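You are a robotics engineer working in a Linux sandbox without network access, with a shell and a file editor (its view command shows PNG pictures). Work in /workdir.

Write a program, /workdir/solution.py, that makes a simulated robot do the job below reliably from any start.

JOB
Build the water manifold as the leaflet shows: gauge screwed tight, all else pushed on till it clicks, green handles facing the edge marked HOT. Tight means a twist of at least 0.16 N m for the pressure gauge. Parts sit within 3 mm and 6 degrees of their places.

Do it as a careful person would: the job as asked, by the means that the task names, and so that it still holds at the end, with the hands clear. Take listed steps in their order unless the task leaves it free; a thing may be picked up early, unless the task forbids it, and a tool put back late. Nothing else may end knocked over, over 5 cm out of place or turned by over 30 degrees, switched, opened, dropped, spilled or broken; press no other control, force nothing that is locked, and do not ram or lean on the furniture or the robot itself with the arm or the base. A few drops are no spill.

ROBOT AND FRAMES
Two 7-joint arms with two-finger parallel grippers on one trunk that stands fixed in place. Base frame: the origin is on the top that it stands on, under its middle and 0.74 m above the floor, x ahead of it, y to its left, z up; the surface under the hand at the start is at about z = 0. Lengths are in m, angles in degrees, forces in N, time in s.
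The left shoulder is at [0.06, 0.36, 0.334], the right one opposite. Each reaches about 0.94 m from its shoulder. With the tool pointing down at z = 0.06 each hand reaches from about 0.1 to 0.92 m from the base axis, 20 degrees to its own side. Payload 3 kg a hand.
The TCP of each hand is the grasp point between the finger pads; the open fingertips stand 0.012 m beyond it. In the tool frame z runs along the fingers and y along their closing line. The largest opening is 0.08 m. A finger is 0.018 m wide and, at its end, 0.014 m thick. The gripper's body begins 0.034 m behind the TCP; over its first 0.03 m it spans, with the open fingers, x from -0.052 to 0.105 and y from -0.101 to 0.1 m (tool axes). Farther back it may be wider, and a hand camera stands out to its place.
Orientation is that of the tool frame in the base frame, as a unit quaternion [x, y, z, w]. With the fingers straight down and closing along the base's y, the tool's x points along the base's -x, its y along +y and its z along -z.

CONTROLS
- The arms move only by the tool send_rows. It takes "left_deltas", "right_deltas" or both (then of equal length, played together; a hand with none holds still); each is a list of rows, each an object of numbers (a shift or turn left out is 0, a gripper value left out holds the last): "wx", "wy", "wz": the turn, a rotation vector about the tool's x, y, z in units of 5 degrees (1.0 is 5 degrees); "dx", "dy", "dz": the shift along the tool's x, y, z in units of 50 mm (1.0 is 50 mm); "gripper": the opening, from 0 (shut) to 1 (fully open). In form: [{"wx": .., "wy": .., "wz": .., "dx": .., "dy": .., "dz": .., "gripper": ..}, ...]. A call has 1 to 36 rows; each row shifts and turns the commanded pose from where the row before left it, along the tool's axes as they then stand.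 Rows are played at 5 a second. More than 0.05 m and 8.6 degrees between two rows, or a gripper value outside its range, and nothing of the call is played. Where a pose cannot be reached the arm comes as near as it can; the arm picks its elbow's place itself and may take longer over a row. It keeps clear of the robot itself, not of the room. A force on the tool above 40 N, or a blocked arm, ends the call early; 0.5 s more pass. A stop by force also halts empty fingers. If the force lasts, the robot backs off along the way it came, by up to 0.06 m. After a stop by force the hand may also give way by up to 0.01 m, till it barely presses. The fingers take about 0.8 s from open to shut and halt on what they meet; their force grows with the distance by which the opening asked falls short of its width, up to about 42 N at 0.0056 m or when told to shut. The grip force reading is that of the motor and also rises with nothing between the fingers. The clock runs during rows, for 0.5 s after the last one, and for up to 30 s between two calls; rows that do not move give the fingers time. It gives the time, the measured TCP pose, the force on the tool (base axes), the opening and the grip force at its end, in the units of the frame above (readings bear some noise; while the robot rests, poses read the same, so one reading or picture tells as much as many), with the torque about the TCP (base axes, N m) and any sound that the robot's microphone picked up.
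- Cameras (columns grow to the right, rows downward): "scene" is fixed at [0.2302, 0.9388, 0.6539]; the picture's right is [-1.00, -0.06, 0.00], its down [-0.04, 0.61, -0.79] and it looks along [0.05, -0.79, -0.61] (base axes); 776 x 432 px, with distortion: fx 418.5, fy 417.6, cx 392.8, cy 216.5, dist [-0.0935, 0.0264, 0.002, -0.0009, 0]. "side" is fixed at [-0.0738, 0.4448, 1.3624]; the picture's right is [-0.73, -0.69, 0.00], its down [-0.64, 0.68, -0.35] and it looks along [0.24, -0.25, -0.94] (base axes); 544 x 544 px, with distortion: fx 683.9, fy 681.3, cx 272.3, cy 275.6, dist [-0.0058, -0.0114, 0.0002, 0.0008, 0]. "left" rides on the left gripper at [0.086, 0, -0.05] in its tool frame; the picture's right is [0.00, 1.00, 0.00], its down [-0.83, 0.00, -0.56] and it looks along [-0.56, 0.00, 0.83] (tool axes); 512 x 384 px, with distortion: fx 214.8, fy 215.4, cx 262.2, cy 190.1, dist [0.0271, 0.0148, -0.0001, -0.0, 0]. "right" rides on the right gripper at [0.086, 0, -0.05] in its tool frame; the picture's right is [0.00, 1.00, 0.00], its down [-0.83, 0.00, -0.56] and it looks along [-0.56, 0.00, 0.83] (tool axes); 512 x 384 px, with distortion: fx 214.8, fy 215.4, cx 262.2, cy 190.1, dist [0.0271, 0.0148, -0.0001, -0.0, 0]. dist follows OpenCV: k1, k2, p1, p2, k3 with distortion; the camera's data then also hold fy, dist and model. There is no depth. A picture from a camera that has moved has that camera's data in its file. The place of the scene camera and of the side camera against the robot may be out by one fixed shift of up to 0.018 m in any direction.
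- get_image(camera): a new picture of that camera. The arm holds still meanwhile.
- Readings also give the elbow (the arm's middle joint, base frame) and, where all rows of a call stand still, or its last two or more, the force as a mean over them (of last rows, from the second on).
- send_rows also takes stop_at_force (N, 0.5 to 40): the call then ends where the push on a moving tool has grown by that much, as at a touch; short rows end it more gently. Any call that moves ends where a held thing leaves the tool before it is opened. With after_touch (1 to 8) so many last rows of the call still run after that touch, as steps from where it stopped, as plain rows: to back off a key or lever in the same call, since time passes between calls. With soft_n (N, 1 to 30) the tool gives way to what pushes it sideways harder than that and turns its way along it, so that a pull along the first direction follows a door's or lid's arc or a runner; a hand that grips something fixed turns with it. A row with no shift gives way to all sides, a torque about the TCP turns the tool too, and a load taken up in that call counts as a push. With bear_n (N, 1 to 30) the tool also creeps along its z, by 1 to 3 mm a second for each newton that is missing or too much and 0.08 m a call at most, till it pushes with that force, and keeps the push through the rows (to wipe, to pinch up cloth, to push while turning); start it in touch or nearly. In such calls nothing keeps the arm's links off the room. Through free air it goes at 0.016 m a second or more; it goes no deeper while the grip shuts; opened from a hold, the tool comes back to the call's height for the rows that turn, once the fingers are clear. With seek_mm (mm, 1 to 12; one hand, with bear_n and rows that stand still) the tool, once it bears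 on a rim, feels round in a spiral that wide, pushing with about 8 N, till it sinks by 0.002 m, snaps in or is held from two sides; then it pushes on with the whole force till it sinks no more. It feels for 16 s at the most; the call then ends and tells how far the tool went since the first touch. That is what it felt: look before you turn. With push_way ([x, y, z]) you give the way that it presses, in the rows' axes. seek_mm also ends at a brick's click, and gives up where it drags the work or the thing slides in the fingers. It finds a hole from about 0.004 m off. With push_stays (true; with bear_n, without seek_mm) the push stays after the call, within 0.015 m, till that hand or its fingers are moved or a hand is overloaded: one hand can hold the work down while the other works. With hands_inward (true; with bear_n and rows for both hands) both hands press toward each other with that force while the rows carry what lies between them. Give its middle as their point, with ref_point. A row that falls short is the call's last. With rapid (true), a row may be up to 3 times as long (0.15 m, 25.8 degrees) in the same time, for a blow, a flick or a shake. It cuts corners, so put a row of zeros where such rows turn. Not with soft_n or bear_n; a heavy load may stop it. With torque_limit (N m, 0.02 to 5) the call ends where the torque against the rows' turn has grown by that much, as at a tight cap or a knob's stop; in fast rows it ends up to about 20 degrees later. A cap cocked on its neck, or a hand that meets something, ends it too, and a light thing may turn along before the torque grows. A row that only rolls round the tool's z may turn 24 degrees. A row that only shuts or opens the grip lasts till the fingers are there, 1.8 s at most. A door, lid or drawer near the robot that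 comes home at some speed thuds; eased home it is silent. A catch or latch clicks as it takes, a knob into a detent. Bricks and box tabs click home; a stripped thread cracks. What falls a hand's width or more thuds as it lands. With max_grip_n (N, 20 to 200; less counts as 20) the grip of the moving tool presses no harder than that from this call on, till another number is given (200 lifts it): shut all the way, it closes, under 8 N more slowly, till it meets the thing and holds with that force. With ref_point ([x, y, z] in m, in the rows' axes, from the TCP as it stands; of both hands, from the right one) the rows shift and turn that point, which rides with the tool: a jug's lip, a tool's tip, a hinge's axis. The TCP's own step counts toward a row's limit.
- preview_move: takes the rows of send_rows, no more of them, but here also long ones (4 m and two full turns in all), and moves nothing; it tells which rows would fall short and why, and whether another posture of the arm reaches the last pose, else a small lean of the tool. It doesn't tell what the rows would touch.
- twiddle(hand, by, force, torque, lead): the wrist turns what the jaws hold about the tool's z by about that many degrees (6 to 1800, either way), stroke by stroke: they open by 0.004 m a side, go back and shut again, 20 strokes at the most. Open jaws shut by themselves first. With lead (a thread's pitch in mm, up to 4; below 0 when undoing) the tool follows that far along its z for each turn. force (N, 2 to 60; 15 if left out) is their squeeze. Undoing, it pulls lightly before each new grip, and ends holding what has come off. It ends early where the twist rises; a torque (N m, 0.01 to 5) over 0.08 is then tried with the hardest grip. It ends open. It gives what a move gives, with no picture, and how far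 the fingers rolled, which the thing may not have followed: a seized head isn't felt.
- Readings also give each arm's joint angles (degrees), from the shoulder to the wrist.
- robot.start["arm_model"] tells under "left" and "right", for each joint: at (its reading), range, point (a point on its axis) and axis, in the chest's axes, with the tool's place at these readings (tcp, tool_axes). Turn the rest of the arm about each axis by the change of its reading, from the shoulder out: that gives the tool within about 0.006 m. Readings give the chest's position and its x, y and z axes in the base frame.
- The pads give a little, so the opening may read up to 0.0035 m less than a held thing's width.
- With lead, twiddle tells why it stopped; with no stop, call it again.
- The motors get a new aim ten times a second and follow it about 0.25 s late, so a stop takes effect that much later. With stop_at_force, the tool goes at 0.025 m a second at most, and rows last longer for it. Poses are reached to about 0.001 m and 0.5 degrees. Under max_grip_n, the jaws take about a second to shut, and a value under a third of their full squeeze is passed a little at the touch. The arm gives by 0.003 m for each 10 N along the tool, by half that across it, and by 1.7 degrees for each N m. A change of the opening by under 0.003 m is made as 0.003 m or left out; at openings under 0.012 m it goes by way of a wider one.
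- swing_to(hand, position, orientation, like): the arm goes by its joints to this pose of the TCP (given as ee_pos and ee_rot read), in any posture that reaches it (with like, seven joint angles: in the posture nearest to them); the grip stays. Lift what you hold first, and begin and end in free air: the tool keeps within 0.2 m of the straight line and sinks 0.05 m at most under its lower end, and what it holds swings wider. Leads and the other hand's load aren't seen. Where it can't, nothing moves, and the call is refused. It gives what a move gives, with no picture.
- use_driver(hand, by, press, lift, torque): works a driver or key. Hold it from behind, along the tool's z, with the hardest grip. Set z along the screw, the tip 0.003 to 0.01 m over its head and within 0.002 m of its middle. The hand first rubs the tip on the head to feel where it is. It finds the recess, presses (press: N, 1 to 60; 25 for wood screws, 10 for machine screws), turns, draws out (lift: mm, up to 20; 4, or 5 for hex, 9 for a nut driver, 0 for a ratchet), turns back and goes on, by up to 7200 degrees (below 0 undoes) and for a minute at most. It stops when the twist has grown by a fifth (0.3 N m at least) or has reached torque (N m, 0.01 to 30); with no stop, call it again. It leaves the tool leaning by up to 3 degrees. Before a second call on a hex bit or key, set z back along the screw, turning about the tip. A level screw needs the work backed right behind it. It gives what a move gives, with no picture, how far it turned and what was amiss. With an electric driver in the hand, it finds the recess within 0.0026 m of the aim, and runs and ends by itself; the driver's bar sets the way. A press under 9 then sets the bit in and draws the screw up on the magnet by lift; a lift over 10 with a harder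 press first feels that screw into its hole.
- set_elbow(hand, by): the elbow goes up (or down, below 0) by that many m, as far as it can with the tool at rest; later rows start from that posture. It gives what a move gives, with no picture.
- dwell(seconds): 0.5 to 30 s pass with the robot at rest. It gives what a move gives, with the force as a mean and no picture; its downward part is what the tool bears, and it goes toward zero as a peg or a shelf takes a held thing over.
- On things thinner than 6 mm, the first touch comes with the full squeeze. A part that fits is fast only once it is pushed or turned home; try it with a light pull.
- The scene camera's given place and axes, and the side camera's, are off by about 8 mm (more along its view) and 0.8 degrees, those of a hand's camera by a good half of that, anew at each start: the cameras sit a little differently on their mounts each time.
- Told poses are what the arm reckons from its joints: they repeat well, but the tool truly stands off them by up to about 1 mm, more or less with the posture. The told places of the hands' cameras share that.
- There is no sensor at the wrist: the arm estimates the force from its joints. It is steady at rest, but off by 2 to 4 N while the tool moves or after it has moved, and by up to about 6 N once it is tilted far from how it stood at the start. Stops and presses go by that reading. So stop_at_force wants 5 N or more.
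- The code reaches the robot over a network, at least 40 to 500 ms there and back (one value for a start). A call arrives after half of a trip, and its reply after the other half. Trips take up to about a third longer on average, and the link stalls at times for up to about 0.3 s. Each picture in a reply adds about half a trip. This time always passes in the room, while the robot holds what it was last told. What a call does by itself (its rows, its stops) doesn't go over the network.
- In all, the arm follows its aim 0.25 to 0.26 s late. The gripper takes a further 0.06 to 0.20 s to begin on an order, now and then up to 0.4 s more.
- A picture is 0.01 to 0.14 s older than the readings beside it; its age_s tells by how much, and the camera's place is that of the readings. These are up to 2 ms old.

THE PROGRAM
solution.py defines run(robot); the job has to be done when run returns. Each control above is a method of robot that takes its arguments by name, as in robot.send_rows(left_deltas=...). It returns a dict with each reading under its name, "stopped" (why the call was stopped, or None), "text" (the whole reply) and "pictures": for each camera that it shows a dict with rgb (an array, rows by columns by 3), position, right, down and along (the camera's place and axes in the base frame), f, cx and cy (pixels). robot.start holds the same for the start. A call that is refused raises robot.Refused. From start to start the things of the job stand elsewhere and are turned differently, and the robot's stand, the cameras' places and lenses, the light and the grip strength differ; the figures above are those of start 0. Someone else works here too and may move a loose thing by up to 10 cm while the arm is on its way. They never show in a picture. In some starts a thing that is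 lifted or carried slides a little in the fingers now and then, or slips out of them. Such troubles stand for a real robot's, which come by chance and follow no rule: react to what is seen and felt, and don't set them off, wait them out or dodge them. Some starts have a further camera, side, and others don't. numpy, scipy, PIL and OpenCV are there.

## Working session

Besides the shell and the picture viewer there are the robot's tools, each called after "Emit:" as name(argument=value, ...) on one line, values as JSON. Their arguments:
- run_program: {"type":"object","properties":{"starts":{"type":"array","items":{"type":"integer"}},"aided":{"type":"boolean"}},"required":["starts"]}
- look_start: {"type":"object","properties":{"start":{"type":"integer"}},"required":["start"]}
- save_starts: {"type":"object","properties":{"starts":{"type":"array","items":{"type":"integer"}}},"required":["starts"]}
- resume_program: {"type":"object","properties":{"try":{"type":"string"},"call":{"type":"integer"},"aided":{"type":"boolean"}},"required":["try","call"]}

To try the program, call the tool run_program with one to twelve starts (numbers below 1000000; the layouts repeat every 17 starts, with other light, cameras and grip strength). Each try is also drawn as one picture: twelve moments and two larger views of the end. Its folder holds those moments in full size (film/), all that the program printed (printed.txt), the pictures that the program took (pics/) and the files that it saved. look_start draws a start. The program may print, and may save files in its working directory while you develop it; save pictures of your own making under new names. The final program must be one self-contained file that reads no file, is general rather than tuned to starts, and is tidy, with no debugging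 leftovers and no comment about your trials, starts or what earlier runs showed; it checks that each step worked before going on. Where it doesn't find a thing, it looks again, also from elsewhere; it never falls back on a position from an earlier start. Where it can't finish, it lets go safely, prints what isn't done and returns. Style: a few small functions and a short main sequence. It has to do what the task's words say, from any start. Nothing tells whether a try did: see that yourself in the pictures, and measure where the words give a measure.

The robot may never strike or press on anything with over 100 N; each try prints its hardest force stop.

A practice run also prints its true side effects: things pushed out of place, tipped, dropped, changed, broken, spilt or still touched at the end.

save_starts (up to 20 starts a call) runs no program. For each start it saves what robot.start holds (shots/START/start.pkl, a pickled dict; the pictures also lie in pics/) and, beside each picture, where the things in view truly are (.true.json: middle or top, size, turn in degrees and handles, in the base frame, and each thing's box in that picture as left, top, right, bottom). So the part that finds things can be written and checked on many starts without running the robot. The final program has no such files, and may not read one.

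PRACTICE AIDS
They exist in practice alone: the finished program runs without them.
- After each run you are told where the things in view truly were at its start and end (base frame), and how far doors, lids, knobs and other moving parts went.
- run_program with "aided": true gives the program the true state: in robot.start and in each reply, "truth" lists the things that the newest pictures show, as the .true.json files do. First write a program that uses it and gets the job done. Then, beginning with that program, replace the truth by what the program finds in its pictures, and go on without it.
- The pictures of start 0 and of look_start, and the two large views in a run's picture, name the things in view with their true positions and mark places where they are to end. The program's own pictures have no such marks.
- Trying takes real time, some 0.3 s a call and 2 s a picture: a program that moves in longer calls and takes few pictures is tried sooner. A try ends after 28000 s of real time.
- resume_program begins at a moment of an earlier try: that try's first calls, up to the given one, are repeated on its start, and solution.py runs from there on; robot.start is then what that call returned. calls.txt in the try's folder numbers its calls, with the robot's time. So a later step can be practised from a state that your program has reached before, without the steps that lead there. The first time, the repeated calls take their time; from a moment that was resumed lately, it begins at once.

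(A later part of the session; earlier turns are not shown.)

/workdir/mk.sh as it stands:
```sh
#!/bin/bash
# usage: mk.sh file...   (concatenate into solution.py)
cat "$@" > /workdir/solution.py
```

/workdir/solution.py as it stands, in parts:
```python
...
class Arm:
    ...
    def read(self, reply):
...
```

```bash
cd /workdir && cat src/40_arm.py
```

```text
# ---------------------------------------------------------------- moving an arm

PARKED = {"left": np.array([0.0, -35, -50, 135, -30, 70, -35]), "right": np.array([0.0, -25, 0, 130, 0, 75, 0])}
OPEN = 0.08
GENTLE = 12  # N: moves near things end at this force
SIGHT_LINE = unit(np.array([-0.4, 0.0, 0.92]))  # in tool axes: the middle of what the fingers leave free to see
PAST_LOAD = unit(SIGHT_LINE + [[0, 0.35, 0], [0, -0.35, 0]])
LOW_AIR = Box(np.zeros(3), np.eye(3), (3, 3, 0.05))  # not travelled through, as things get moved about in it


class Arm:
    def __init__(self, robot, hand, bench):
        self.robot, self.hand, self.bench = robot, hand, bench
        self.mount_error, self.casts = np.zeros(6), []  # of its camera
        self.board = None  # the board's frame, as this arm measures it
        self.load = None  # the part in the fingers, with its frame in the tool's
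        self.refused = np.zeros((0, 7))  # postures that it could not get to
        self.read(robot.start)
        self.lens_at = placed(inverse(self.tool), robot.start["pictures"][hand]["position"])

    @property
    def other(self):
        return self.bench.arms[HANDS[self.hand == "right"]]

    def read(self, reply):
        self.reply = reply
        self.tool = pose(reply[self.hand + "_ee_pos"], Rot.from_quat(reply[self.hand + "_ee_rot"]).as_matrix())
        self.aim = self.tool  # the commanded frame, from which rows count
        self.joints = np.array(reply[self.hand + "_joint angles"], float)
        self.opening = reply[self.hand + "_width"]
        self.force = np.array(reply[self.hand + "_force"], float)
        if self.load and (self.opening < 0.006 or "left the tool" in str(reply["stopped"])):
            part, self.load = Part(self.load.kind, self.tool @ self.load.frame), None
            self.bench.slipped(part)
            raise Trouble("the %s slipped out of the %s hand" % (part.kind.name, self.hand))
        return reply

    def tool_balls(self):
        """The hand and its load, the latter also where it would be after a slide."""
        balls = hand_balls(self.opening)
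        return np.vstack([balls, self.load.balls(), self.load.balls() + [0, 0, 0.015, 0]]) if self.load else balls

    def clearances(self, joints, tool_balls, solids, other_joints):
        """For each posture, the arm's room to each solid and beyond each thing that the robot itself keeps it from."""
        balls = arm_balls(self.hand, joints, tool_balls)
        far = balls[:, 20:len(LINK_BALLS) + len(PALM_BALLS) + 2 * len(FINGER_BALLS)]
        other = arm_balls(self.other.hand, other_joints, hand_balls(OPEN))[0, 1:]
        from_refused = np.abs(joints[:, None] - self.refused).max(2).min(1, initial=360)
        return np.transpose([solid.gap(balls[:, 10:]) for solid in solids] + [
            ball_gap(far, FEET) - FOOT_ROOM, ball_gap(far, balls[:, :11]) - SELF_ROOM,
            ball_gap(balls[:, 5:], other) - ARM_ROOM, 0.002 * (from_refused - 10), 0.01 * joint_margin(joints)])

    def posture_for(self, frames, tool_balls, solids, room=0.002, near=None):
        """The best posture at the first tool frame from which the arm can follow all of them, and its cost."""
        track = np.stack([postures(self.hand, f[:3, 3], f[:3, :3]) for f in frames], 1)
        margin = joint_margin(track).min(1)
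        usable = (margin > 3) & (np.abs(np.diff(track, axis=1)).max((1, 2), initial=0) < 25)
        track, margin = track[usable], margin[usable]
        first = track[:, 0]
        cost = 0.15 * np.maximum(15 - margin, 0) + np.abs(first) @ [.004, 0, .008, 0, .008, 0, .004]
        cost += 0.02 * np.maximum(15 - first[:, 5], 0)
        if near is not None:
            cost += 0.003 * np.abs(first - near).sum(1)
        for k in np.argsort(cost)[:24:3]:
            if self.clearances(track[k], tool_balls, solids, PARKED[self.other.hand]).min() > room:
                return first[k], cost[k]
        return None, np.inf

    def raised(self, joints, height):
        """The nearest posture with the tool straight above where it is in this one."""
        frame = link_frames(self.hand, joints)[0, 7]
        choice = postures(self.hand, frame[:3, 3] * FLAT + height * UP, frame[:3, :3])
        away = np.where(joint_margin(choice) > 3, np.abs(choice - joints).sum(1), np.inf)
        return choice[away.argmin()] if away.min() < np.inf and height > frame[2, 3] else joints

    def route(self, goal):
        """Postures that lead to the goal by straight, free joint moves, as low and direct as may be."""
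        solids, balls = self.bench.solids() + [LOW_AIR], self.tool_balls()
        ends = np.array([self.joints, goal])
        at_ends = self.clearances(ends, balls, solids, self.other.joints)
        at_ends = np.minimum(at_ends, np.clip(at_ends.min(1, keepdims=True), 0.008, 0.02))

        def free(a, b):
            steps = np.linspace(a, b, int(np.abs(b - a).max() / 2) + 2)
            away = np.abs(steps[:, None] - ends).max(2, keepdims=True)
            need = np.minimum(0.02, (at_ends - 0.002 + 0.001 * np.maximum(away - 2, 0)).min(1))
            return all((self.clearances(steps[k::4], balls, solids, self.other.joints) >= need[k::4]).all()
                       for k in range(min(4, len(steps))))

        top = link_frames(self.hand, ends)[:, 7, 2, 3].max()
        for path in itertools.chain([list(ends)], ([ends[0], *(self.raised(end, top + extra) for end in ends), ends[1]]
                                             for extra in (0, 0.03, 0.06, 0.1, 0.15))):
            if all(map(free, path, path[1:])):
                return shortened(path, free)
        return shortened(tree_path(ends, free, np.random.default_rng(int(self.reply["time_s"] * 10))), free)

    def swing(self, joints, halvings=2):
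        """One straight joint move, made in halves where the robot refuses it. False if it refuses those too."""
        frame = link_frames(self.hand, joints)[0, 7]
        try:
            self.read(self.robot.swing_to(hand=self.hand, position=frame[:3, 3].tolist(), like=joints.tolist(),
                                          orientation=Rot.from_matrix(frame[:3, :3]).as_quat().tolist()))
        except self.robot.Refused:
            note("REF", self.hand, self.joints.round().tolist(), joints.round().tolist())
            if not halvings:
                self.refused = np.vstack([self.refused, joints])
            return halvings and self.swing((self.joints + joints) / 2, halvings - 1) and self.swing(joints, halvings - 1)
        note_off(self, joints)
        if self.reply["stopped"]:
            raise Trouble("the %s arm was stopped on its way" % self.hand)
        self.aim = frame
        return True

    def travel(self, goal):
        """Goes to a posture, with the other arm out of the way; a load is carried in short, slow moves."""
        if np.abs(goal - self.joints).max() < 0.5:
            return
        if np.abs(self.other.joints - PARKED[self.other.hand]).max() > 10 and goal is not PARKED[self.hand]:
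            self.other.travel(PARKED[self.other.hand])
        for _ in range(4):
            path, stops = self.route(goal), []
            for a, b in zip(path, path[1:]):
                way = norm(np.diff(link_frames(self.hand, np.linspace(a, b, 9))[:, 7, :3, 3], axis=0), axis=1).sum()
                count = max(np.abs(b - a).max() / 70, way / 0.08 if self.load else 0)
                stops += list(np.linspace(a, b, int(count) + 2)[1:])
            if not path:
                break
            if all(map(self.swing, stops)):
                return
        self.refused = np.vstack([self.refused, goal])
        raise NoWay("there is no way for the %s arm" % self.hand)

    def send(self, rows, **options):
        return self.read(self.robot.send_rows(**{self.hand + "_deltas": rows}, **options))

    def line(self, frame, step=0.03, **options):
        """Leads the tool straight to the frame, in rows of at most this length."""
        axes, way = self.aim[:3, :3], frame[:3, 3] - self.aim[:3, 3]
        spin = Rot.from_matrix(axes.T @ frame[:3, :3]).as_rotvec(degrees=True)
        count = int(min(30, np.ceil(max(norm(way) / step, norm(spin) / 7, 1))))
        rows = []
        for _ in range(count):
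            values = np.r_[axes.T @ way / count / 0.05, spin / count / 5]
            rows.append(dict(zip(("dx", "dy", "dz", "wx", "wy", "wz"), values.tolist())))
            axes = axes @ Rot.from_rotvec(spin / count, degrees=True).as_matrix()
        if not self.send(rows, **options)["stopped"]:
            self.aim = frame
        return self.reply

    def ease_to(self, frame):
        if self.line(frame, stop_at_force=GENTLE)["stopped"] or norm(self.tool[:3, 3] - frame[:3, 3]) > 0.004:
            self.bench.tried.append(frame)
            raise Trouble("the %s hand met something" % self.hand)

    def rise(self, height):
        self.line(shifted(self.aim, height * UP), stop_at_force=2 * GENTLE)

    def set_opening(self, opening):
        aim = self.aim
        self.send([{"gripper": float(np.clip(opening / OPEN, 0, 1))}])
        self.aim = aim

    def look(self):
        return Picture(self.robot.get_image(camera=self.hand)["pictures"][self.hand], self)

    def viewpoint(self, point, distance, attitudes):
        """A posture for a picture of the point: in the first attitude (yaw, lean) that is easy, else the least hard."""
        options = [(7, None)]
        sights = PAST_LOAD if self.load else [SIGHT_LINE]
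        for farther, (yaw, lean), sight in itertools.product((0, 0.07, 0.14), attitudes, sights):
            axes = attitude(yaw * MIRROR[self.hand], lean)
            frame = pose(point - axes @ (self.lens_at + (distance + farther) * sight), axes)
            joints, cost = self.posture_for([frame], self.tool_balls(), self.bench.solids() + [LOW_AIR], room=0.015)
            if cost < 2.6:
                return joints
            options.append((cost + 10 * farther, joints))
        return min(options, key=lambda option: option[0])[1]

    def look_at(self, point, distance, attitudes):
        """A list of one picture of the point, or of none if the arm cannot get there."""
        joints = self.viewpoint(point, distance, attitudes)
        if joints is not None:
            with suppress(NoWay):
                self.travel(joints)
                return [self.look()]
        return []


def tree_path(ends, free, rng):
    """A free path between two postures, found by growing a tree from each toward the other. Empty if none is."""
    trees = [[ends[0]]], [[ends[1]]]
    for attempt in range(2000):
        side = attempt % 2
        aim = ends[0] + rng.uniform(-0.2, 1.2) * (ends[1] - ends[0]) + rng.normal(0, rng.uniform(10, 50), 7)
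        aim = np.clip(aim, JOINT_RANGE[:, 0] + 4, JOINT_RANGE[:, 1] - 4)
        branch = min(trees[side], key=lambda b: norm(b[-1] - aim))
        node = branch[-1] + (aim - branch[-1]) * min(1, 45 / norm(aim - branch[-1]))
        if free(branch[-1], node):
            trees[side].append(branch + [node])
            facing = min(trees[1 - side], key=lambda b: norm(b[-1] - node))
            if free(node, facing[-1]):
                note("TREE", attempt)
                return (branch + [node] + facing[::-1])[::1 - 2 * side]
    return []


def shortened(path, free):
    short, k = path[:1], 0
    while k < len(path) - 1:
        k = next(j for j in range(len(path) - 1, k, -1) if j == k + 1 or free(path[k], path[j]))
        short.append(path[k])
    return short
```

```bash
cd /workdir && cat src/50_bench.py
```

```text
# ---------------------------------------------------------------- the bench

@dataclass(eq=False)
class Place:
    """Where a part belongs: on which port, at what height its foot meets it, and how much deeper it is home."""
    kind: Kind
    bar: str
    number: int
    mouth: float = PORT_TOP
    depth: float = 0.019
    part: Part = None  # what has been put on
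    fast: bool = False  # it has clicked, or is tight
    tries: int = 0
    done: bool = False

    def __str__(self):
        return "%s on %s port %d" % (self.kind.name, self.bar, self.number)

    def frame(self, board):
        return board @ level(port(self.bar, self.number) * FLAT + (self.mouth - self.depth) * UP, 180)


def leaflet_steps():
    valves = {"cold": (2, 3, 4), "hot": (2, 4, 5)}
    return [[Place(GAUGE, "cold", 6, depth=0.01)],
            [Place(STOP, "cold", 5), Place(STOP, "hot", 3), Place(STOP, "hot", 6)],
            *([Place(VALVE, bar, n) for n in valves[bar]] for bar in ("cold", "hot")),
            [Place(ARRESTOR, "cold", 1), Place(ARRESTOR, "hot", 1)],
            *([Place(kind, bar, n, mouth=0.12) for n in valves[bar]]
              for kind, bar in ((BLUE_STUB, "cold"), (RED_STUB, "hot")))]


FROM_ABOVE = [(0, 30), (0, 15), (30, 30), (-30, 30), (90, 30), (0, 0), (-90, 30), (180, 15)]
FROM_THREE_SIDES = [[(yaw + more, lean) for lean in (0, 15, -20, 35) for more in (0, 30, -30, 60, -60)] for yaw in (0, 110, -110)]
LEANS_IN_HOLE = np.array([(0, 0, 0, x, y, 0) for x in range(-18, 19, 3) for y in range(-18, 19, 3)])
SURE, LIKELY, ABSENT = 0.29, 0.2, 0.12  # likenesses
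UNSEEN = (Box(np.array([0.62, 0.15, 0.0]), np.eye(3), (0.32, 0.45, 0.27)),  # kept clear of till the table is surveyed
          Box(np.array([0.4, 0.15, 0.0]), np.eye(3), (0.27, 0.5, 0.11)))


class Bench:
    """What is known of the things on the table."""

    def __init__(self, robot):
        self.arms = {hand: Arm(robot, hand, self) for hand in HANDS}
        self.steps = leaflet_steps()
        self.places = [place for places in self.steps for place in places]
        self.fixtures, self.racks, self.holes, self.loose = [], [], [], []
        self.unseen = list(UNSEEN)
        self.tried = []  # tool frames that have not led to the goal
        self.lost_at = None  # where a part was last known to be
        self.searched = False  # whether all that is missing has been searched for
        self.asides = itertools.cycle(np.array([(0, 0, 0), (0.03, 0.04, 0), (-0.03, -0.04, 0)]))  # to vary the views

    @property
    def board(self):
        return self.arms["right"].board

    @property
    def parts(self):
        return self.loose + [place.part for place in self.places if place.part]

    def things(self, but=None):
        """The solids that stand on the table, racks aside."""
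        return TRUNK + PEDESTALS + self.fixtures + [solid for part in self.parts if part is not but for solid in part.solids()]

    def solids(self, but=None):
        return [TABLE] + WORKSPACE_SIDES + self.unseen + self.racks + self.things(but)

    def missing(self, kind):
        known = self.parts + [arm.load for arm in self.arms.values() if arm.load]
        return sum(place.kind is kind for place in self.places) - sum(part.kind is kind for part in known)

    def in_the_open(self, points, but=None):
        """Which points of the table, near the board, leave a hand room to work."""
        x, y, _ = np.moveaxis(placed(inverse(self.board), points), -1, 0)
        return ((np.abs(x - 0.015) < 0.185) & (np.abs(y) < 0.42) & (room_over(points, PEDESTALS) > 0.16)
                & (room_over(points, TRUNK) > 0.1) & (room_over(points, self.racks + self.things(but), (0.01, 0.1, 0.2)) > 0.045))

    def survey(self):
        """Finds the leaflet and the board from high above, then the cameras' mounts and the parts from closer by."""
        right, aside, self.unseen, self.loose = self.arms["right"], next(self.asides), list(UNSEEN), []
        high = [p for y in (-0.05, 0.1, 0.25) for p in right.look_at([0.36, y, 0] + aside, 0.41, [(0, 15), (0, 25)])]
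        board = calibrate(right, high, find_board(high))
        self.unseen[0] = find_leaflet(high, high)
        pictures = []
        for arm in self.arms.values():
            near = placed(board, [0, 0, PORT_TOP]) - [0, 0.05 * MIRROR[arm.hand], 0] + aside / 2
            views = [p for distance, attitudes in (
                (0.2, [(0, 30), (0, 15)]), (0.17, [(90, 30), (90, 15), (60, 15)]), (0.2, [(170, 15), (150, 0)]),
                (0.17, [(-60, 15), (-60, 0), (-40, 15)])) for p in arm.look_at(near, distance, attitudes)]
            arm.board = board = calibrate(arm, views + high, board) if arm is right else calibrate(arm, views, board, 0.002)
            pictures += views + self.look_round(arm)
        self.fixtures = board_solids(self.board) + [find_leaflet(high, high + pictures)]
        for kind in KINDS:
            frames = likely_frames(kind, 0, pictures, grid(level(WORK_AREA[0] + kind.stands_at * UP), WORK_AREA[1], 0.003))
            found = parts_seen(kind, self.possible(kind, frames), pictures, 9)
            self.loose += [part for part, score in found[:self.missing(kind)] if score > SURE]
        self.holes = [Part(part.kind, part.frame) for part in self.loose if part.kind not in (VALVE, STOP)]
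        self.racks = [Box(hole.foot * FLAT, self.board[:3, :3], (0.028, 0.028, 0.02)) for hole in self.holes]
        self.unseen = []
        for part in self.loose:
            if part.kind.handle and not any(picture.shows(part.middle, 0.02, 30) for picture in pictures):
                pictures += self.views_of(part.middle, 0.2, [FROM_ABOVE])
                part.frame = fitted_to(part.kind, part.frame, pictures)[0].frame

    def look_round(self, arm):
        """Pictures of the table round the board's end on the arm's side."""
        side = -MIRROR[arm.hand] * np.sign(arm.board[1, 1])
        aims = placed(arm.board, [(0.085, 0.28 * side, 0.05), (-0.115, 0.28 * side, 0.05), (-0.015, 0.37 * side, 0.05)])
        return [p for aim in aims for p in arm.look_at(aim, 0.23, FROM_ABOVE)]

    def views_of(self, point, distance, sides):
        """Pictures of a point from each side that can be reached, by the arm that is at work or else the nearer."""
        views = []
        for arm in sorted(self.arms.values(), key=lambda a: norm(a.tool[:3, 3] - point) + norm(FOOT[a.hand] - point) / 2):
            if len(views) < min(2, len(sides)) and not arm.other.load:
                views += [p for side in sides for p in arm.look_at(point, distance, side)]
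        return views

    def possible(self, kind, frames):
        """Those of the frames at which a part would not stick in something else."""
        return frames[room_gap(carried(kind.core, frames), self.things()) > -0.009]

    def find(self, kind, pictures, middle, half):
        """(part, likeness) of what looks like the kind in an area, however it rests on the table or on other things."""
        board, *bars, leaflet = self.fixtures
        known = bars + [Box(leaflet.centre + 0.04 * leaflet.axes[:, 2], leaflet.axes, leaflet.half)]
        parts = [solid for part in self.parts for solid in part.solids()]
        unknown = [p.without(known + parts) for p in pictures]
        points = grid(level(middle * FLAT), half, 0.003)
        seen_twice = sum(p.sample(p.open_view(), points + 0.03 * UP) * (norm(points - p.camera[:3, 3], axis=-1) < 0.42)
                         for p in pictures) > min(len(pictures), 2) - 0.5
        frames = [likely_frames(kind, tilt, unknown, points, seen_twice) for tilt in kind.tilts]
        frames += [varied(hole.frame, level(hole.foot + 0.012 * UP), LEANS_IN_HOLE) for hole in self.holes
                   if hole.kind is kind and (np.abs(hole.foot - middle)[:2] < half).all()]
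        for height, tilt in itertools.product((0.005, 0.019, 0.04, 0.06), {*kind.tilts, 30, 47, 65, 80, 100, 115}):
            raised = likely_frames(kind, tilt, unknown, points + height * UP, seen_twice)
            frames.append(raised[np.abs(room_gap(carried(kind.core, raised), self.racks + [board] + bars + parts)) < 0.004])
        frames = self.possible(kind, np.vstack([some[::len(some) // 4000 + 1] for some in frames]))
        note("frames", kind.name, len(frames))
        return [(part, score) for part, score in parts_seen(kind, frames, pictures, 6)
                if len(self.possible(kind, part.frame[None]))]

    def slipped(self, part):
        """Notes where a part left the fingers. Right over a free place of its kind, it may have landed on the port."""
        self.miss(part)
        for place in self.places:
            frame = place.frame(self.board)
            if place.kind is part.kind and not place.part and norm((frame[:3, 3] - part.foot) * FLAT) < 0.006:
                place.part = Part(part.kind, frame)

    def forget(self, part):
        self.loose = [other for other in self.loose if other is not part]
        for place in self.places:
            if place.part is part:
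                place.part = None

    def miss(self, part):
        self.forget(part)
        self.lost_at, self.searched = part.middle * FLAT, False

    def lose(self, part):
        self.miss(part)
        raise Trouble("the %s is not where it was" % part.kind.name)

    def gone(self, part, pictures):
        """Whether the pictures show the part's place without the part."""
        top, others = placed(part.frame, 0.9 * part.kind.length * UP), self.things(but=part)
        clear = [p for p in pictures if p.shows(top, 0.02, 45) and p.shows(part.middle, 0.02, 45)
                 and room_over(np.linspace(part.middle, p.camera[:3, 3], 30), others, [0]).min() > 0.005]
        return bool(clear) and likeness(part.kind, part.frame[None], clear, 0.0015)[0] < ABSENT

    def overviews(self):
        """Sets of pictures of one stretch of the table after another, first of where something was lost."""
        aside = next(self.asides)
        if self.lost_at is not None:
            yield self.views_of(self.lost_at + aside / 3, 0.24, FROM_THREE_SIDES)
        for arm in sorted(self.arms.values(), key=lambda a: norm(a.tool[:3, 3] - self.board[:3, 3])):
            yield self.look_round(arm)
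        for x, y in ((0, -.1), (0, .1), (-.2, 0), (.25, -.35), (0, -.55), (-.25, -.35), (.25, .35), (0, .5), (-.25, .38), (.4, 0)):
            yield self.views_of(placed(self.board, [x, y, 0]) + aside, 0.3, FROM_THREE_SIDES)

    def search(self):
        """Finds every part that is missing, taking a close look at each thing that may be one."""
        for pictures in self.overviews():
            self.loose = [part for part in self.loose if not self.gone(part, pictures)]
            for kind in KINDS:
                while self.missing(kind) and self.confirm(self.find(kind, pictures, *TABLE_AREA)):
                    pass
            if not any(map(self.missing, KINDS)):
                return
        self.searched = True
        raise Trouble("one %s is nowhere to be seen" % next(filter(self.missing, KINDS)).name)

    def confirm(self, candidates):
        """Looks closely at the likeliest candidates in turn, and notes the first part that is really there."""
        seen = []
        for rough, score in candidates:
            note("rough", rough.kind.name, score, rough.middle, rough.tilt)
            if score < LIKELY or len(seen) == 2 or any(norm(rough.middle - spot) < 0.04 for spot in seen):
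                continue
            seen.append(rough.middle)
            views = self.views_of(rough.middle, 0.15, FROM_THREE_SIDES)
            found = self.find(rough.kind, views, rough.middle, 0.05) if len(views) > 1 else [(rough, score)]
            note_found(found)
            if found and found[0][1] > SURE - 0.04 * (rough.kind is GAUGE):
                self.loose.append(found[0][0])
                return True
        return False


def board_solids(board):
    solids = [Box(board[:3, 3], board[:3, :3], (0.11, 0.2, 0.018))]
    for bar, x in BAR_X.items():
        solids.append(Box(placed(board, [x, 0, 0.037]), board[:3, :3], (0.016, 0.18, 0.02)))
        solids += [Rod(placed(board, port(bar, n) * FLAT), UP, 0.0095, PORT_TOP) for n in range(1, 7)]
    return solids
```

```bash
cd /workdir && cat src/60_plan.py
```

```text
# ---------------------------------------------------------------- planning a move

FINGER_ROOM, HOVER, STRIDE = 0.008, 0.03, 0.03


@dataclass
class Station:
    """Tool frames that the arm can follow in straight lines from a posture: from above down to the work, or on."""
    track: np.ndarray
    joints: np.ndarray
    cost: float

    @property
    def tool(self):
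        return self.track[3]


@dataclass
class Move:
    """An arm's grasp on a part that suits a goal."""
    arm: Arm
    part: Part
    grasp: Station
    goal: partial
    cost: float


def open_for(kind):
    return 2 * (kind.body[0] + FINGER_ROOM)


def open_round(load):
    """The opening that goes round a load; one that is taken aslant needs more."""
    if not load.aslant:
        return open_for(load.kind)
    x, y, _, radius = load.balls().T
    return min(2 * (np.abs(y) + radius)[np.abs(x) < 0.011 + radius].max(initial=0) + 0.016, OPEN)


def lift(part):
    return 0.055 if part.tilt < 25 and part.kind not in (VALVE, STOP) else 0.07


def descent(tool, rise):
    return [shifted(tool, height * UP) for height in np.linspace(rise, 0, 4)]


def best_station(arm, tracks, costs, balls, solids, near=None):
    """The best of the tracks that the arm can follow with these balls on its tool, or None."""
    if not len(tracks):
        return None
    tracks = np.array(tracks)
    ends = [carried(balls, tracks[:, k]) for k in {3, tracks.shape[1] - 1}]
    room = np.min([gap for at in ends for gap in (room_gap(at, solids), ball_gap(at[:, :len(hand_balls(0))], FEET) - FOOT_ROOM)], 0)
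    tried = sum((np.abs(tracks[:, 3] - frame)[:, :3] < [0.3, 0.3, 0.3, 0.04]).all((1, 2)) for frame in arm.bench.tried)
    costs = costs + 150 * np.maximum(0.008 - room, 0) + 4 * tried
    stations = []
    for k in np.argsort(costs):
        if room[k] > 0.002 and len(stations) < 3:
            joints, cost = arm.posture_for(tracks[k], balls, solids, near=near)
            if joints is not None:
                stations.append(Station(tracks[k], joints, cost + costs[k]))
    return min(stations, key=lambda station: station.cost, default=None)


def grasps(part, aslant):
    """Groups of tool frames that hold a part, with what speaks against each group; a group holds it alike."""
    kind, axes = part.kind, part.frame[:3, :3]
    if part.tilt < 25:
        heights, leans = [kind.grip_at], [0] if kind is GAUGE and part.on_end else [0, 15, 30, -15, -30, 42, -42]
        leans += [] if part.on_end else [part.tilt, -part.tilt]
    elif part.tilt > 168:
        heights, leans = [0.008, 0.036] if kind is GAUGE else [kind.length - kind.grip_at], [0, 30, 45, 60, -20, -28]
    else:
        heights, leans = [kind.grip_at, *kind.other_grips], [0, 20, 35, 45, -20, -28]
    for height, lean in itertools.product(heights, leans):
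        centre = placed(part.frame, height * UP)
        lowest = 0.0145 * np.cos(np.radians(lean)) + 0.0095 * np.sin(np.radians(abs(lean)))
        centre[2] = max(centre[2], (part.balls() @ [0, 0, 1, -1]).min() + lowest, lowest)
        against = 0.015 * abs(lean) + 0.4 * (lean < 0) + 1.0 * (abs(lean) > 30 and part.on_end) + 0.3 * heights.index(height)
        if not part.on_end:
            for yaw in range(0, 360, 12 if aslant else 180):
                off_middle = abs(height - kind.length / 2) * abs(np.sin(np.radians(yaw)))
                if off_middle < 0.02:
                    yield [pose(centre, attitude(heading(axes[:, 2]) + yaw, lean))], against + 100 * off_middle
        elif kind.handle:
            for spin, cost in ((0, 0), (20, 0.8), (-20, 0.8), (35, 1.5), (-35, 1.5), (180, 3), (150, 4), (210, 4)):
                yield [pose(centre, attitude(heading(-axes[:, 0]) + spin, lean))], against + cost
        else:
            yield [pose(centre, attitude(yaw, lean)) for yaw in range(0, 360, 10)], against


def seat(arm, load, place, near=None):
    """The station at which a load, given in the tool's frame, sits at its place."""
    kind, balls = load.kind, hand_balls(open_for(load.kind))
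    if kind is GAUGE:
        if angle_between(load.frame[:3, 2], -UP) > 3 or norm(load.middle[:2]) > 0.0025:
            return None
        balls = np.vstack([np.c_[balls[:, :3] @ turn(UP, spin), balls[:, 3]] for spin in range(0, 360, 30)])
    tools = [place.frame(arm.board) @ level(np.zeros(3), spin) @ inverse(load.frame)
             for spin in ([0] if kind.handle else range(0, 360, 15))]
    costs = np.array([0.004 * angle_between(tool[:3, 0], -arm.board[:3, 0]) + 0.04 * max(angle_between(tool[:3, 2], -UP) - 32, 0)
                      for tool in tools])
    return best_station(arm, [descent(tool, place.depth + HOVER) for tool in tools], costs, balls, arm.bench.solids(but=place.part), near)


def rest(arm, load, holes, spots, near=None):
    """The station at which a load can be set down: upright if it may be, in an empty hole of its rack or on a spot."""
    kind, bench = load.kind, arm.bench
    rests = [(hole.foot, 0, 0) for hole in holes if hole.kind is kind and room_over(hole.foot, bench.things()) > 0.012]
    tilts = [0] * (kind is not GAUGE) + [90, -90, 100, -100, 108, -108] + [180] * (180 in kind.tilts)
    rests += [(spot, tilt, 1 + abs(tilt) / 20 + rank / 10) for rank, spot in enumerate(spots) for tilt in tilts]
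    rests = [(spot, tilt, cost) for spot, tilt, cost in rests if abs(tilt) == 90 or not load.aslant]
    held_tilt = heading((attitude(0) @ load.frame[:3, 2])[[2, 0]])
    tracks, costs, next_grasps = [], [], []
    for (spot, tilt, cost), yaw in itertools.product(rests, range(0, 360, 20)):
        axes = attitude(yaw, tilt - held_tilt)
        handle, _, along = (axes @ load.frame[:3, :3]).T
        if axes[2, 2] < -0.25 and not (kind.handle and handle[2] < -0.35):
            foot = spot + kind.at_rest(angle_between(along, UP), heading(along), kind.length / 2)[:3, 3]
            tracks.append(descent(pose(foot - axes @ load.foot, axes), 0.06))
            costs.append(cost + (0.01 * angle_between(handle, -bench.board[:3, 0]) if kind.handle else 0))
            next_grasps.append(pose(spot + 0.03 * (along * FLAT + UP), attitude(heading(along), 45)) if along[2] < 0.9
                               else level(UP))
    if not tracks:
        return None
    cramped = room_gap(carried(hand_balls(OPEN), np.array(next_grasps)), bench.solids()) < 0.01
    balls = hand_balls(open_round(load))
    return best_station(arm, tracks, np.array(costs) + 5 * cramped, balls, bench.solids(), near)


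def set_aside(bench, point, beyond=0.0):
    """The goal of setting a load down well in the open, near the point but beyond this distance from it."""
    points = grid(bench.board, (0.2, 0.42), 0.01)
    points = points[bench.in_the_open(points) & (norm(points - point, axis=-1) > beyond)]
    room = room_over(points, bench.racks + bench.things(), (0.01, 0.1, 0.2))
    points, spots = points[np.argsort(norm(points - point, axis=1) - 10 * np.minimum(room, 0.09))], []
    while len(points) and len(spots) < 6:
        spots.append(points[0])
        points = points[norm(points - points[0], axis=1) > 0.07]
    return partial(rest, holes=[hole for hole in bench.holes if norm(hole.foot - point) >= beyond], spots=spots)


def in_the_way(bench, part):
    """The parts that keep a hand from taking this one. Those in racks count only if it has fallen over."""
    near = [other for other in bench.loose if other is not part and norm(other.middle - part.middle) < 0.14
            and not (part.on_end and room_over(other.foot, bench.racks) < 0)]
    loose, bench.loose = bench.loose, [other for other in bench.loose if other not in near]
    move, bench.loose = near and plan_aside(bench, [part], part.middle), loose
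    balls = carried(hand_balls(open_round(part.in_hand(move.grasp.tool))), move.grasp.track) if move else None
    return [other for other in near if move and room_gap(balls, other.solids()).min() < 0.008]


def frees(bench, part, push, goals):
    """Whether a hand could take the part to one of the goals, once it is pushed this far."""
    before, part.frame = part.frame, shifted(part.frame, push)
    move, part.frame = plan(bench, [part], goals), before
    return move is not None


def ways_out(bench, part, goals):
    """(way, what speaks against it) for the pushes that free a part, or else bring it nearer to open table."""
    spacing, reach = 0.005, part.kind.radius + 0.003
    points = grid(level(part.middle * FLAT), 0.3, spacing)
    room = room_over(points, bench.racks + bench.things(but=part))
    left = np.where(bench.in_the_open(points, but=part), 0.0, 9.0)
    for _ in range(90):
        beside = ndimage.grey_erosion(left, structure=-norm(grid(np.eye(4), spacing, spacing), axis=-1))
        left = np.minimum(left, beside + 0.03 * ramp(room, reach + 0.004, reach - 0.004))
    ways = np.array([turn(UP, yaw)[:, 0] for yaw in range(0, 360, 15)])
    cells = len(points) // 2 + ways.T[:2, :, None] * np.linspace(0, STRIDE, 7) / spacing
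    ahead, room_ahead = (ndimage.map_coordinates(values, cells, order=1) for values in (left, room))
    clear = room_ahead.min(1) >= np.minimum(room_ahead[:, 0], reach) - 0.001
    gain = np.minimum((ahead[:, 0] - ahead[:, -1]) / STRIDE, 1)
    freeing = np.array([ok and frees(bench, part, STRIDE * way, goals) for way, ok in zip(ways, clear)])
    against = np.where(freeing, 4 - 3 * ndimage.uniform_filter1d(freeing * 1.0, 3, mode="wrap") - gain, 7 - 3 * gain)
    return [(ways[k], against[k]) for k in np.flatnonzero(freeing | clear & (gain > 0))]


def shove(arm, load, part, ways, near=None):
    """The station from which a long load, with its foot low behind a part, pushes the part along one of the ways."""
    balls, tracks, costs = part.balls(), [], []
    top = (balls @ [0, 0, 1, 1]).max()
    overhang = 0.42 if top < 0.035 else 0.05  # a tall part would tip if it were pushed at its top
    sway = 4 if load.kind is ARRESTOR else 10  # a slanting load may swing, which shows only on the arrestor
    for (way, against), yaw, lean in itertools.product(ways, range(0, 360, 15), range(-60, 65, 15)):
        axes = attitude(yaw, lean)
        along = axes @ load.frame[:3, 2]
        if along[2] > 0.75 and -0.55 < along @ way < overhang:
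            low = 0.004 + load.kind.radius * norm(along[:2])
            meets_at = (top - low) / along[2] if along @ way > 0.05 else 0.005
            behind = ((part.middle - balls[:, :3]) @ way + balls[:, 3]).max() + load.kind.radius + 0.005
            foot = (part.middle - behind * way - meets_at * along) * FLAT + low * UP
            tool = pose(foot - axes @ load.foot, axes)
            tracks.append(descent(tool, 0.05) + [shifted(tool, k * (STRIDE + 0.005) * way) for k in (0.5, 1)])
            costs.append(against + sway * norm(along[:2]) + 0.5 * abs(axes[:, 0] @ way) + 1.0 * (along @ way > 0.05))
    balls = np.vstack([hand_balls(2 * load.kind.body[0]), load.balls()])
    return best_station(arm, tracks, np.array(costs), balls, arm.bench.solids(but=part), near)


def plan(bench, parts, goals, aslant=False):
    """The easiest move that takes one of the parts so that one of the goals can be met, or None.

    A goal gives the station for an arm and its load, or None; earlier goals are preferred.
    """
    best, stations = None, {}
    options = [(against + 2 * norm(part.foot - FOOT[arm.hand]) + 0.3 * np.allclose(arm.joints, PARKED[arm.hand], atol=10), arm, part, tools)
               for part in parts for tools, against in grasps(part, aslant) for arm in bench.arms.values()]
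    for against, arm, part, tools in sorted(options, key=lambda option: option[0]):
        if best and against + (10 if aslant else 1.2) > best.cost:
            break
        balls = hand_balls(open_round(part.in_hand(tools[0])))
        grasp = best_station(arm, [descent(tool, lift(part)) for tool in tools], 0, balls, bench.solids())
        if grasp is None:
            continue
        load = part.in_hand(grasp.tool)
        for rank, goal in enumerate(goals):
            key = (arm, goal, part.kind, *np.round(load.frame[:3, [2, 3, 0 if part.kind.handle else 2]], 3).ravel())
            if key not in stations:
                stations[key] = goal(arm, load)
            if stations[key]:
                cost = against + grasp.cost + stations[key].cost + rank + 0.002 * np.abs(grasp.joints - stations[key].joints).sum()
                if best is None or cost < best.cost:
                    best = Move(arm, part, grasp, goal, cost)
    return best


def plan_aside(bench, parts, point, beyond=0.0):
    """A move that sets one of the parts down in the open; taking it aslant is the last resort."""
    goals = [set_aside(bench, point, beyond)]
    return plan(bench, parts, goals) or plan(bench, [part for part in parts if not part.on_end], goals, aslant=True)
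```

```bash
cd /workdir && cat src/70_work.py src/80_main.py src/90_log.py
```

```text
# ---------------------------------------------------------------- handling the parts

PUSH = 31  # N: what a push fit is pressed with
TIGHT, THREAD_LEAD = 0.28, 1.4  # N m, and mm a turn
HANDLE_SLACK = 3.5  # degrees


def grip(move):
    """Closes the fingers on a part, going by one more look from above it."""
    arm, part, kind, bench = move.arm, move.part, move.part.kind, move.arm.bench
    opening = open_round(part.in_hand(move.grasp.tool))
    arm.set_opening(opening)
    arm.travel(move.grasp.joints)
    picture = arm.look()
    spin = 7 if kind.handle or 25 < part.tilt < 168 else 0
    frame, score = refine(kind, part.frame, [picture], level(part.middle), [.002, .002, 0, 0, 0, spin])
    note("hover", kind.name, score, part.foot, frame=frame)
    if score < LIKELY:
        bench.lose(part)
    for other in bench.loose:
        if other is not part and bench.gone(other, [picture]):
            bench.lose(other)
    tool = frame @ inverse(part.frame) @ move.grasp.tool
    part.frame = frame
    arm.line(shifted(tool, lift(part) * UP))
    arm.ease_to(tool)
    arm.set_opening(0)
    if not 0.008 < arm.opening < opening - 0.009:
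        arm.set_opening(opening)
        bench.lose(part)
    bench.forget(part)
    arm.load = part.in_hand(arm.tool)
    if not arm.load.aslant:
        arm.load.frame[1, 3] = 0  # the fingers centre it


def pick(move):
    grip(move)
    move.arm.ease_to(shifted(move.arm.aim, lift(move.part) * UP))


def let_go(arm, rise):
    kind, arm.load = arm.load.kind, None
    arm.set_opening(max(arm.opening + FINGER_ROOM, open_for(kind)))
    arm.rise(rise)


def bring(arm, goal):
    """Carries the load to the goal's station, anew if there is no way there or it shifts in the fingers."""
    for _ in range(5):
        station = goal(arm, arm.load, near=arm.joints)
        if station is None:
            break
        with suppress(NoWay):
            arm.travel(station.joints)
            frame = shift_of(arm.load, arm.look())
            note_load(arm, frame is not None)
            if frame is None:
                return station
            arm.load.frame = frame
    raise Trouble("the hand cannot bring the %s where it should go" % arm.load.kind.name)


def feel_in(arm):
    """Feels round for the hole under the load."""
    arm.send([{"dx": 0.0}] * 3, bear_n=8, seek_mm=4, push_way=(arm.tool[:3, :3].T @ -UP).tolist())


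def press(arm, place, home):
    """Pushes the load down a little at a time, giving way sideways: hard only once it is in. True if it clicks."""
    at_rest = arm.force
    for _ in range(16):
        push, left = arm.force - at_rest, arm.tool[2, 3] - home[2, 3]
        limit = PUSH + 2 * min(place.tries, 2) if left < place.depth - 0.007 else GENTLE + 3
        if push[2] > limit or left < -0.006:
            break
        aside = 0.0001 * push * FLAT * (norm(push[:2]) > 3)
        reply = arm.line(shifted(arm.aim, aside - min(0.0003 * (limit + 3 - push[2]), 0.007) * UP), step=0.002)
        if "snap" in reply["text"] or "click" in reply["text"]:
            return True
        if reply["stopped"]:
            break
    return False


def push_on(arm, place, home):
    """Pushes the load home; where it lands on the rim, it is tried a little to each side."""
    sides = unit(home[:3, :2].T * FLAT)
    for aside in np.array([(0, 0), (3, 0), (-3, 0), (0, 3), (0, -3), (6, 0), (-6, 0)]) / 1000 @ sides:
        arm.ease_to(shifted(home, aside + (place.depth + 0.004) * UP))
        clicked = press(arm, place, home)
        left = arm.tool[2, 3] - home[2, 3]
        note("pushed", clicked, (arm.tool[:3, 3] - home[:3, 3]) * 1e3)
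        if clicked or left < place.depth - 0.008:
            place.fast = holds(arm) and (clicked or left < 0.003)
            return
        arm.line(shifted(arm.tool, 0.007 * UP))
    raise Trouble("the %s does not go on" % place)


def holds(arm):
    """Takes the push off, and tries the part with a light pull."""
    height = arm.tool[2, 3]
    arm.line(shifted(arm.tool, 0.003 * UP))
    return arm.tool[2, 3] - height < 0.0012


def screw_in(arm, place, home):
    """Sets the gauge into its socket and turns it till it is tight."""
    arm.ease_to(shifted(home, (place.depth + 0.004) * UP))
    arm.line(home, step=0.003, stop_at_force=6)
    feel_in(arm)
    if arm.tool[2, 3] - home[2, 3] > place.depth - 0.0015:
        raise Trouble("the gauge does not go into its socket")
    if twist(arm, 720):
        twist(arm, -1080)
        arm.set_opening(0)
        arm.rise(HOVER)
        raise Trouble("the gauge binds early in its thread")
    tighten(arm, place)


def twist(arm, degrees):
    """Turns the gauge along its thread. Gives the reason why that ended early, or None."""
    lead = float(np.copysign(THREAD_LEAD, degrees))
    return arm.read(arm.robot.twiddle(hand=arm.hand, by=degrees, lead=lead, torque=TIGHT if degrees > 0 else 2 * TIGHT))["stopped"]


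def tighten(arm, place):
    place.fast = "torque" in str(twist(arm, 1080) or twist(arm, 1080))


def leave(arm, place):
    """Lets go of a part at its place, and looks whether it sits right."""
    kind, frame = place.kind, place.frame(arm.board)
    place.part, place.tries = Part(kind, frame), place.tries + 1
    let_go(arm, place.depth + HOVER)
    askew = 0
    if kind.handle:
        pictures = arm.bench.views_of(place.part.middle, 0.15, [FROM_ABOVE]) or [arm.look()]
        place.part, _ = fitted_to(kind, frame, pictures)
        askew = angle_between(place.part.frame[:3, 0], frame[:3, 0])
        note("handle", askew, frame=place.part.frame)
    place.done = place.fast and askew < HANDLE_SLACK


def fit(arm, places):
    """Fits the load at whichever of the places suits best."""
    seats = [seat(arm, arm.load, place, arm.joints) for place in places]
    place = places[np.argmin([rank + station.cost if station else np.inf for rank, station in enumerate(seats)])]
    note("fit", arm.hand, place)
    (screw_in if place.kind is GAUGE else push_on)(arm, place, bring(arm, partial(seat, place=place)).tool)
    leave(arm, place)


def correct(bench, place):
    """Takes hold of a part at its place again, to turn its handle right or to make it fast."""
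    move = plan(bench, [place.part], [partial(seat, place=place)])
    if move is None:
        raise Trouble("there is no room for the hand at the %s" % place)
    arm = move.arm
    note("correct", arm.hand, place)
    grip(move)
    if place.kind.handle:
        arm.line(pose(arm.aim[:3, 3], place.frame(arm.board)[:3, :3] @ arm.load.frame[:3, :3].T), stop_at_force=2 * GENTLE)
    if place.kind is GAUGE:
        tighten(arm, place)
    elif not place.fast:
        press(arm, place, arm.tool)
        place.fast = holds(arm)
    leave(arm, place)


def put_down(arm, goal=None):
    """Sets the load down: in its rack, or on open table."""
    bench, kind = arm.bench, arm.load.kind
    home = bring(arm, goal or set_aside(bench, arm.tool[:3, 3] * FLAT)).tool
    part = Part(kind, home @ arm.load.frame)
    note("put down", part.foot, part.tilt)
    in_rack = room_over(part.foot, bench.racks) < 0
    if not arm.line(shifted(home, (0.01 + 0.02 * in_rack) * UP), stop_at_force=GENTLE)["stopped"]:
        arm.line(shifted(home, -0.04 * UP), step=0.002, stop_at_force=6)
    if in_rack and arm.tool[2, 3] - home[2, 3] > 0.006:
        feel_in(arm)
    if in_rack and arm.tool[2, 3] - home[2, 3] > 0.006:
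        bench.holes = [hole for hole in bench.holes if norm(hole.foot - part.foot) > 0.01]
        raise Trouble("the %s does not go into its rack" % kind.name)
    bench.miss(part)
    let_go(arm, 0.07)
    if part.tilt < 12:
        bench.loose.append(Part(kind, level(part.foot, heading(part.frame[:3, 0]))))
        follow(arm, bench.loose[-1], 0.008)
    else:  # it may roll, and is searched for
        bench.tried.append(home)


def follow(arm, part, reach):
    """Looks for a part near where it should be: from where the hand is, or from elsewhere if the hand hides it."""
    bench, spot = arm.bench, part.middle * FLAT + part.kind.stands_at * part.on_end * UP
    for look in (lambda: [arm.look()], lambda: bench.views_of(part.middle, 0.2, [FROM_ABOVE])):
        pictures = [picture for picture in look() if picture.shows(part.middle, 0.006, 65)]
        frames = likely_frames(part.kind, round(part.tilt), pictures, grid(level(spot), reach, 0.002))
        for found, score in parts_seen(part.kind, frames, pictures, 2):
            note("followed", part.foot, score, frame=found.frame)
            if score > SURE:
                part.frame = found.frame
                return
    bench.lose(part)


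def nudge(bench, part, goals):
    """Pushes a part that no hand can take toward open table till one can, with a long part for a stick."""
    sticks = [other for other in bench.loose if other is not part and other.kind.length >= 0.1 and other.on_end]
    ways = ways_out(bench, part, goals)
    move = plan(bench, sticks, [partial(shove, part=part, ways=ways)])
    if move is None:
        bench.lose(part)
    arm = move.arm
    note("stick", arm.hand, move.part.kind.name)
    pick(move)
    for _ in range(8):
        station, before = bring(arm, partial(shove, part=part, ways=ways)), part.foot
        way = unit(station.track[-1][:3, 3] - station.tool[:3, 3])
        arm.ease_to(station.tool)
        arm.line(station.track[-1], step=0.003, stop_at_force=GENTLE)
        arm.line(shifted(arm.aim, -0.004 * way))
        arm.rise(0.05)
        part.frame = shifted(part.frame, STRIDE * way)
        follow(arm, part, STRIDE)
        if (part.foot - before) @ way < 0.003 or plan(bench, [part], goals):
            break
        ways = ways_out(bench, part, goals)
    put_down(arm)


# ---------------------------------------------------------------- the job

def make_ready(bench, parts, seats):
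    """Where no part can go straight to its place: sets one, or what is in its way, down elsewhere, or pushes it."""
    point = parts[0].middle * FLAT
    if move := plan_aside(bench, parts, point) or plan_aside(bench, in_the_way(bench, parts[0]), point, beyond=0.18):
        pick(move)
        put_down(move.arm, move.goal)
    else:
        nudge(bench, parts[0], seats)


def advance(bench, step):
    """Does the next thing that brings a step of the leaflet nearer to being done. True once it is."""
    places = [place for place in step if not place.done and place.tries < 4]
    if not places:
        return True
    parts = [part for part in bench.loose if part.kind is places[0].kind]
    seats = [partial(seat, place=place) for place in places]
    begun = [place for place in places if place.part]
    if holders := [arm for arm in bench.arms.values() if arm.load]:
        put_down(holders[0])
    elif any(map(bench.missing, KINDS)) and not (bench.searched and parts + begun):
        bench.search()
    elif begun:
        correct(bench, begun[0])
    elif move := plan(bench, parts, seats):
        pick(move)
        fit(move.arm, places)
    else:
        make_ready(bench, parts, seats)
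    return False


def look_over(bench):
    bench.survey()
    note("stock", len(bench.loose))
    return True


def clear_hands(bench):
    for arm in sorted(bench.arms.values(), key=lambda arm: not arm.load):
        if arm.load:
            put_down(arm)
        arm.travel(PARKED[arm.hand])
    return True


def back_off(bench):
    """Takes the hands up and away from whatever they are near."""
    for arm in bench.arms.values():
        if room_gap(carried(arm.tool_balls(), arm.tool[None]), bench.solids())[0] < 0.015:
            arm.rise(0.05)


def persevere(robot, bench, action, *details):
    """Repeats an action till it reports that it is through, backing off after each setback. False if it never does."""
    setbacks = []
    for _ in range(40):
        try:
            if action(bench, *details):
                return True
        except Exception as trouble:
            print("Setback:", trouble)
            note("TROUBLE", trouble, "" if isinstance(trouble, Trouble) else traceback.format_exc())
            setbacks.append(str(trouble))
            with suppress(Trouble, robot.Refused):
                back_off(bench)
            if setbacks.count(str(trouble)) > 3:
                break
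    return False


def run(robot):
    bench = Bench(robot)
    if persevere(robot, bench, look_over):
        for step in bench.steps:
            if not persevere(robot, bench, advance, step):
                break
    persevere(robot, bench, clear_hands)
    print("Not done:", ", ".join(str(place) for place in bench.places if not place.done) or "nothing")


# ---- development only
import time, traceback, pickle
np.set_printoptions(suppress=True, linewidth=220, precision=3)
LOG = open("log.txt", "w"); TRUTH = []; PICS = [0]; SAVE = []
def near_truth(mid, kind=None):
    ts = [t for t in TRUTH if kind is None or all(w in t["name"] for w in kind.name.split())]
    t = min(ts, key=lambda t: norm(np.array(t["centre"]) - mid), default=None)
    return t if t and norm(np.array(t["centre"]) - mid) < .06 else None
def note(*a, frame=None):
    a = [round(float(x), 3) if isinstance(x, (float, np.floating)) else x for x in a]
    if frame is not None:
        a += ["| est", (frame[:3, 3] * 1e3).round(1), round(heading(frame[:3, 0]) + 90, 1)]
        t = near_truth(frame[:3, 3] + .03 * frame[:3, 2])
        if t: a += ["true", t["name"][-8:], (np.array(t["centre"]) * 1e3).round(1), t.get("yaw"), t.get("tilt", "")]
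    print("##", *a, file=LOG, flush=True)
def note_off(arm, joints):
    if np.abs(arm.joints - joints).max() > 12: note("OFF", arm.hand, joints.round(), (arm.joints - joints).round())
def note_found(found):
    for part, score in found[:4]: note("found", part.kind.name, score, "mid", (part.middle * 1e3).round(1), "axis", part.frame[:3, 2].round(2), "x", part.frame[:3, 0].round(2))
    note("odd", [(t["name"][-8:], t["centre"], t.get("yaw"), t.get("tilt")) for t in TRUTH if t.get("tilt", 0) > 8])
def note_load(arm, slide):
    k = arm.load.kind; mid = np.array([.0055 * bool(k.handle), 0, k.length / 2]); fr = arm.tool @ arm.load.frame; t = near_truth(placed(fr, mid), k)
    a = ["load", k.name, "SLID" * bool(slide)]
    if t: a += ["TRUE", ((np.array(t["centre"]) - placed(fr, mid)) * 1e3).round(1), round((t["yaw"] - heading(fr[:3, 0]) - 90 + 180) % 360 - 180) if k.handle else "", "tilt", t.get("tilt")]
    note(*a)
class Logged:
    def __init__(s, r): s.r = r; s.start = r.start; s.Refused = r.Refused; s.n = 0
    def __getattr__(s, name):
        def call(**k):
            s.n += 1
            try: rep = getattr(s.r, name)(**k)
            except s.r.Refused as e:
                print(s.n, name, "REFUSED", e, file=LOG, flush=True); raise
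            if rep.get("truth"): TRUTH[:] = rep["truth"]; SAVE.append((s.n, name, rep["truth"])); pickle.dump(SAVE, open("truth.pkl", "wb"))
            if name == "get_image":
                PICS[0] += 1; print(s.n, "pic", PICS[0], k["camera"], file=LOG, flush=True); return rep
            if name == "twiddle": print("TW", rep["stopped"], [x for x in rep if not x.startswith(("left", "right"))], file=LOG)
            h = k.get("hand") or ("left" if "left_deltas" in k else "right")
            ex = [l.replace("the force on the tool changed by as much as was asked", "FORCE").split("; the commanded")[0][:200] for l in rep["text"].split("\n") if not l.startswith(("left", "right", "chest", "time_s", "stops so far"))]
            o = {a: b for a, b in k.items() if a not in ("hand", "position", "orientation", "like", "push_way") and "deltas" not in a}
            g = [r["gripper"] for r in k.get(h + "_deltas", []) if "gripper" in r]
            if name != "swing_to" or rep["stopped"]:
                print(s.n, name[:4], h[0], o or "", "g%.2f" % g[-1] if g else "", "t%.0f" % rep["time_s"], (np.array(rep[h + "_ee_pos"]) * 1e3).round(1), "F", np.array(rep[h + "_force"]).round(1), "w", rep[h + "_width"], rep[h + "_grip_force"], ex or "", file=LOG, flush=True)
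            elif ex: print(s.n, "swing", ex, file=LOG, flush=True)
            return rep
        return call
_run = run
def run(robot):
    t = time.process_time()
    try: _run(Logged(robot))
    except BaseException:
        traceback.print_exc(file=LOG); print("CRASH", traceback.format_exc()[-300:])
    print("cpu", round(time.process_time() - t), file=LOG, flush=True)
```

```bash
cd /workdir && ./mk.sh src/[0-9]*.py && python -c "import ast;ast.parse(open('solution.py').read())" && cp -r src src_v6
```

```text
(no output)
```

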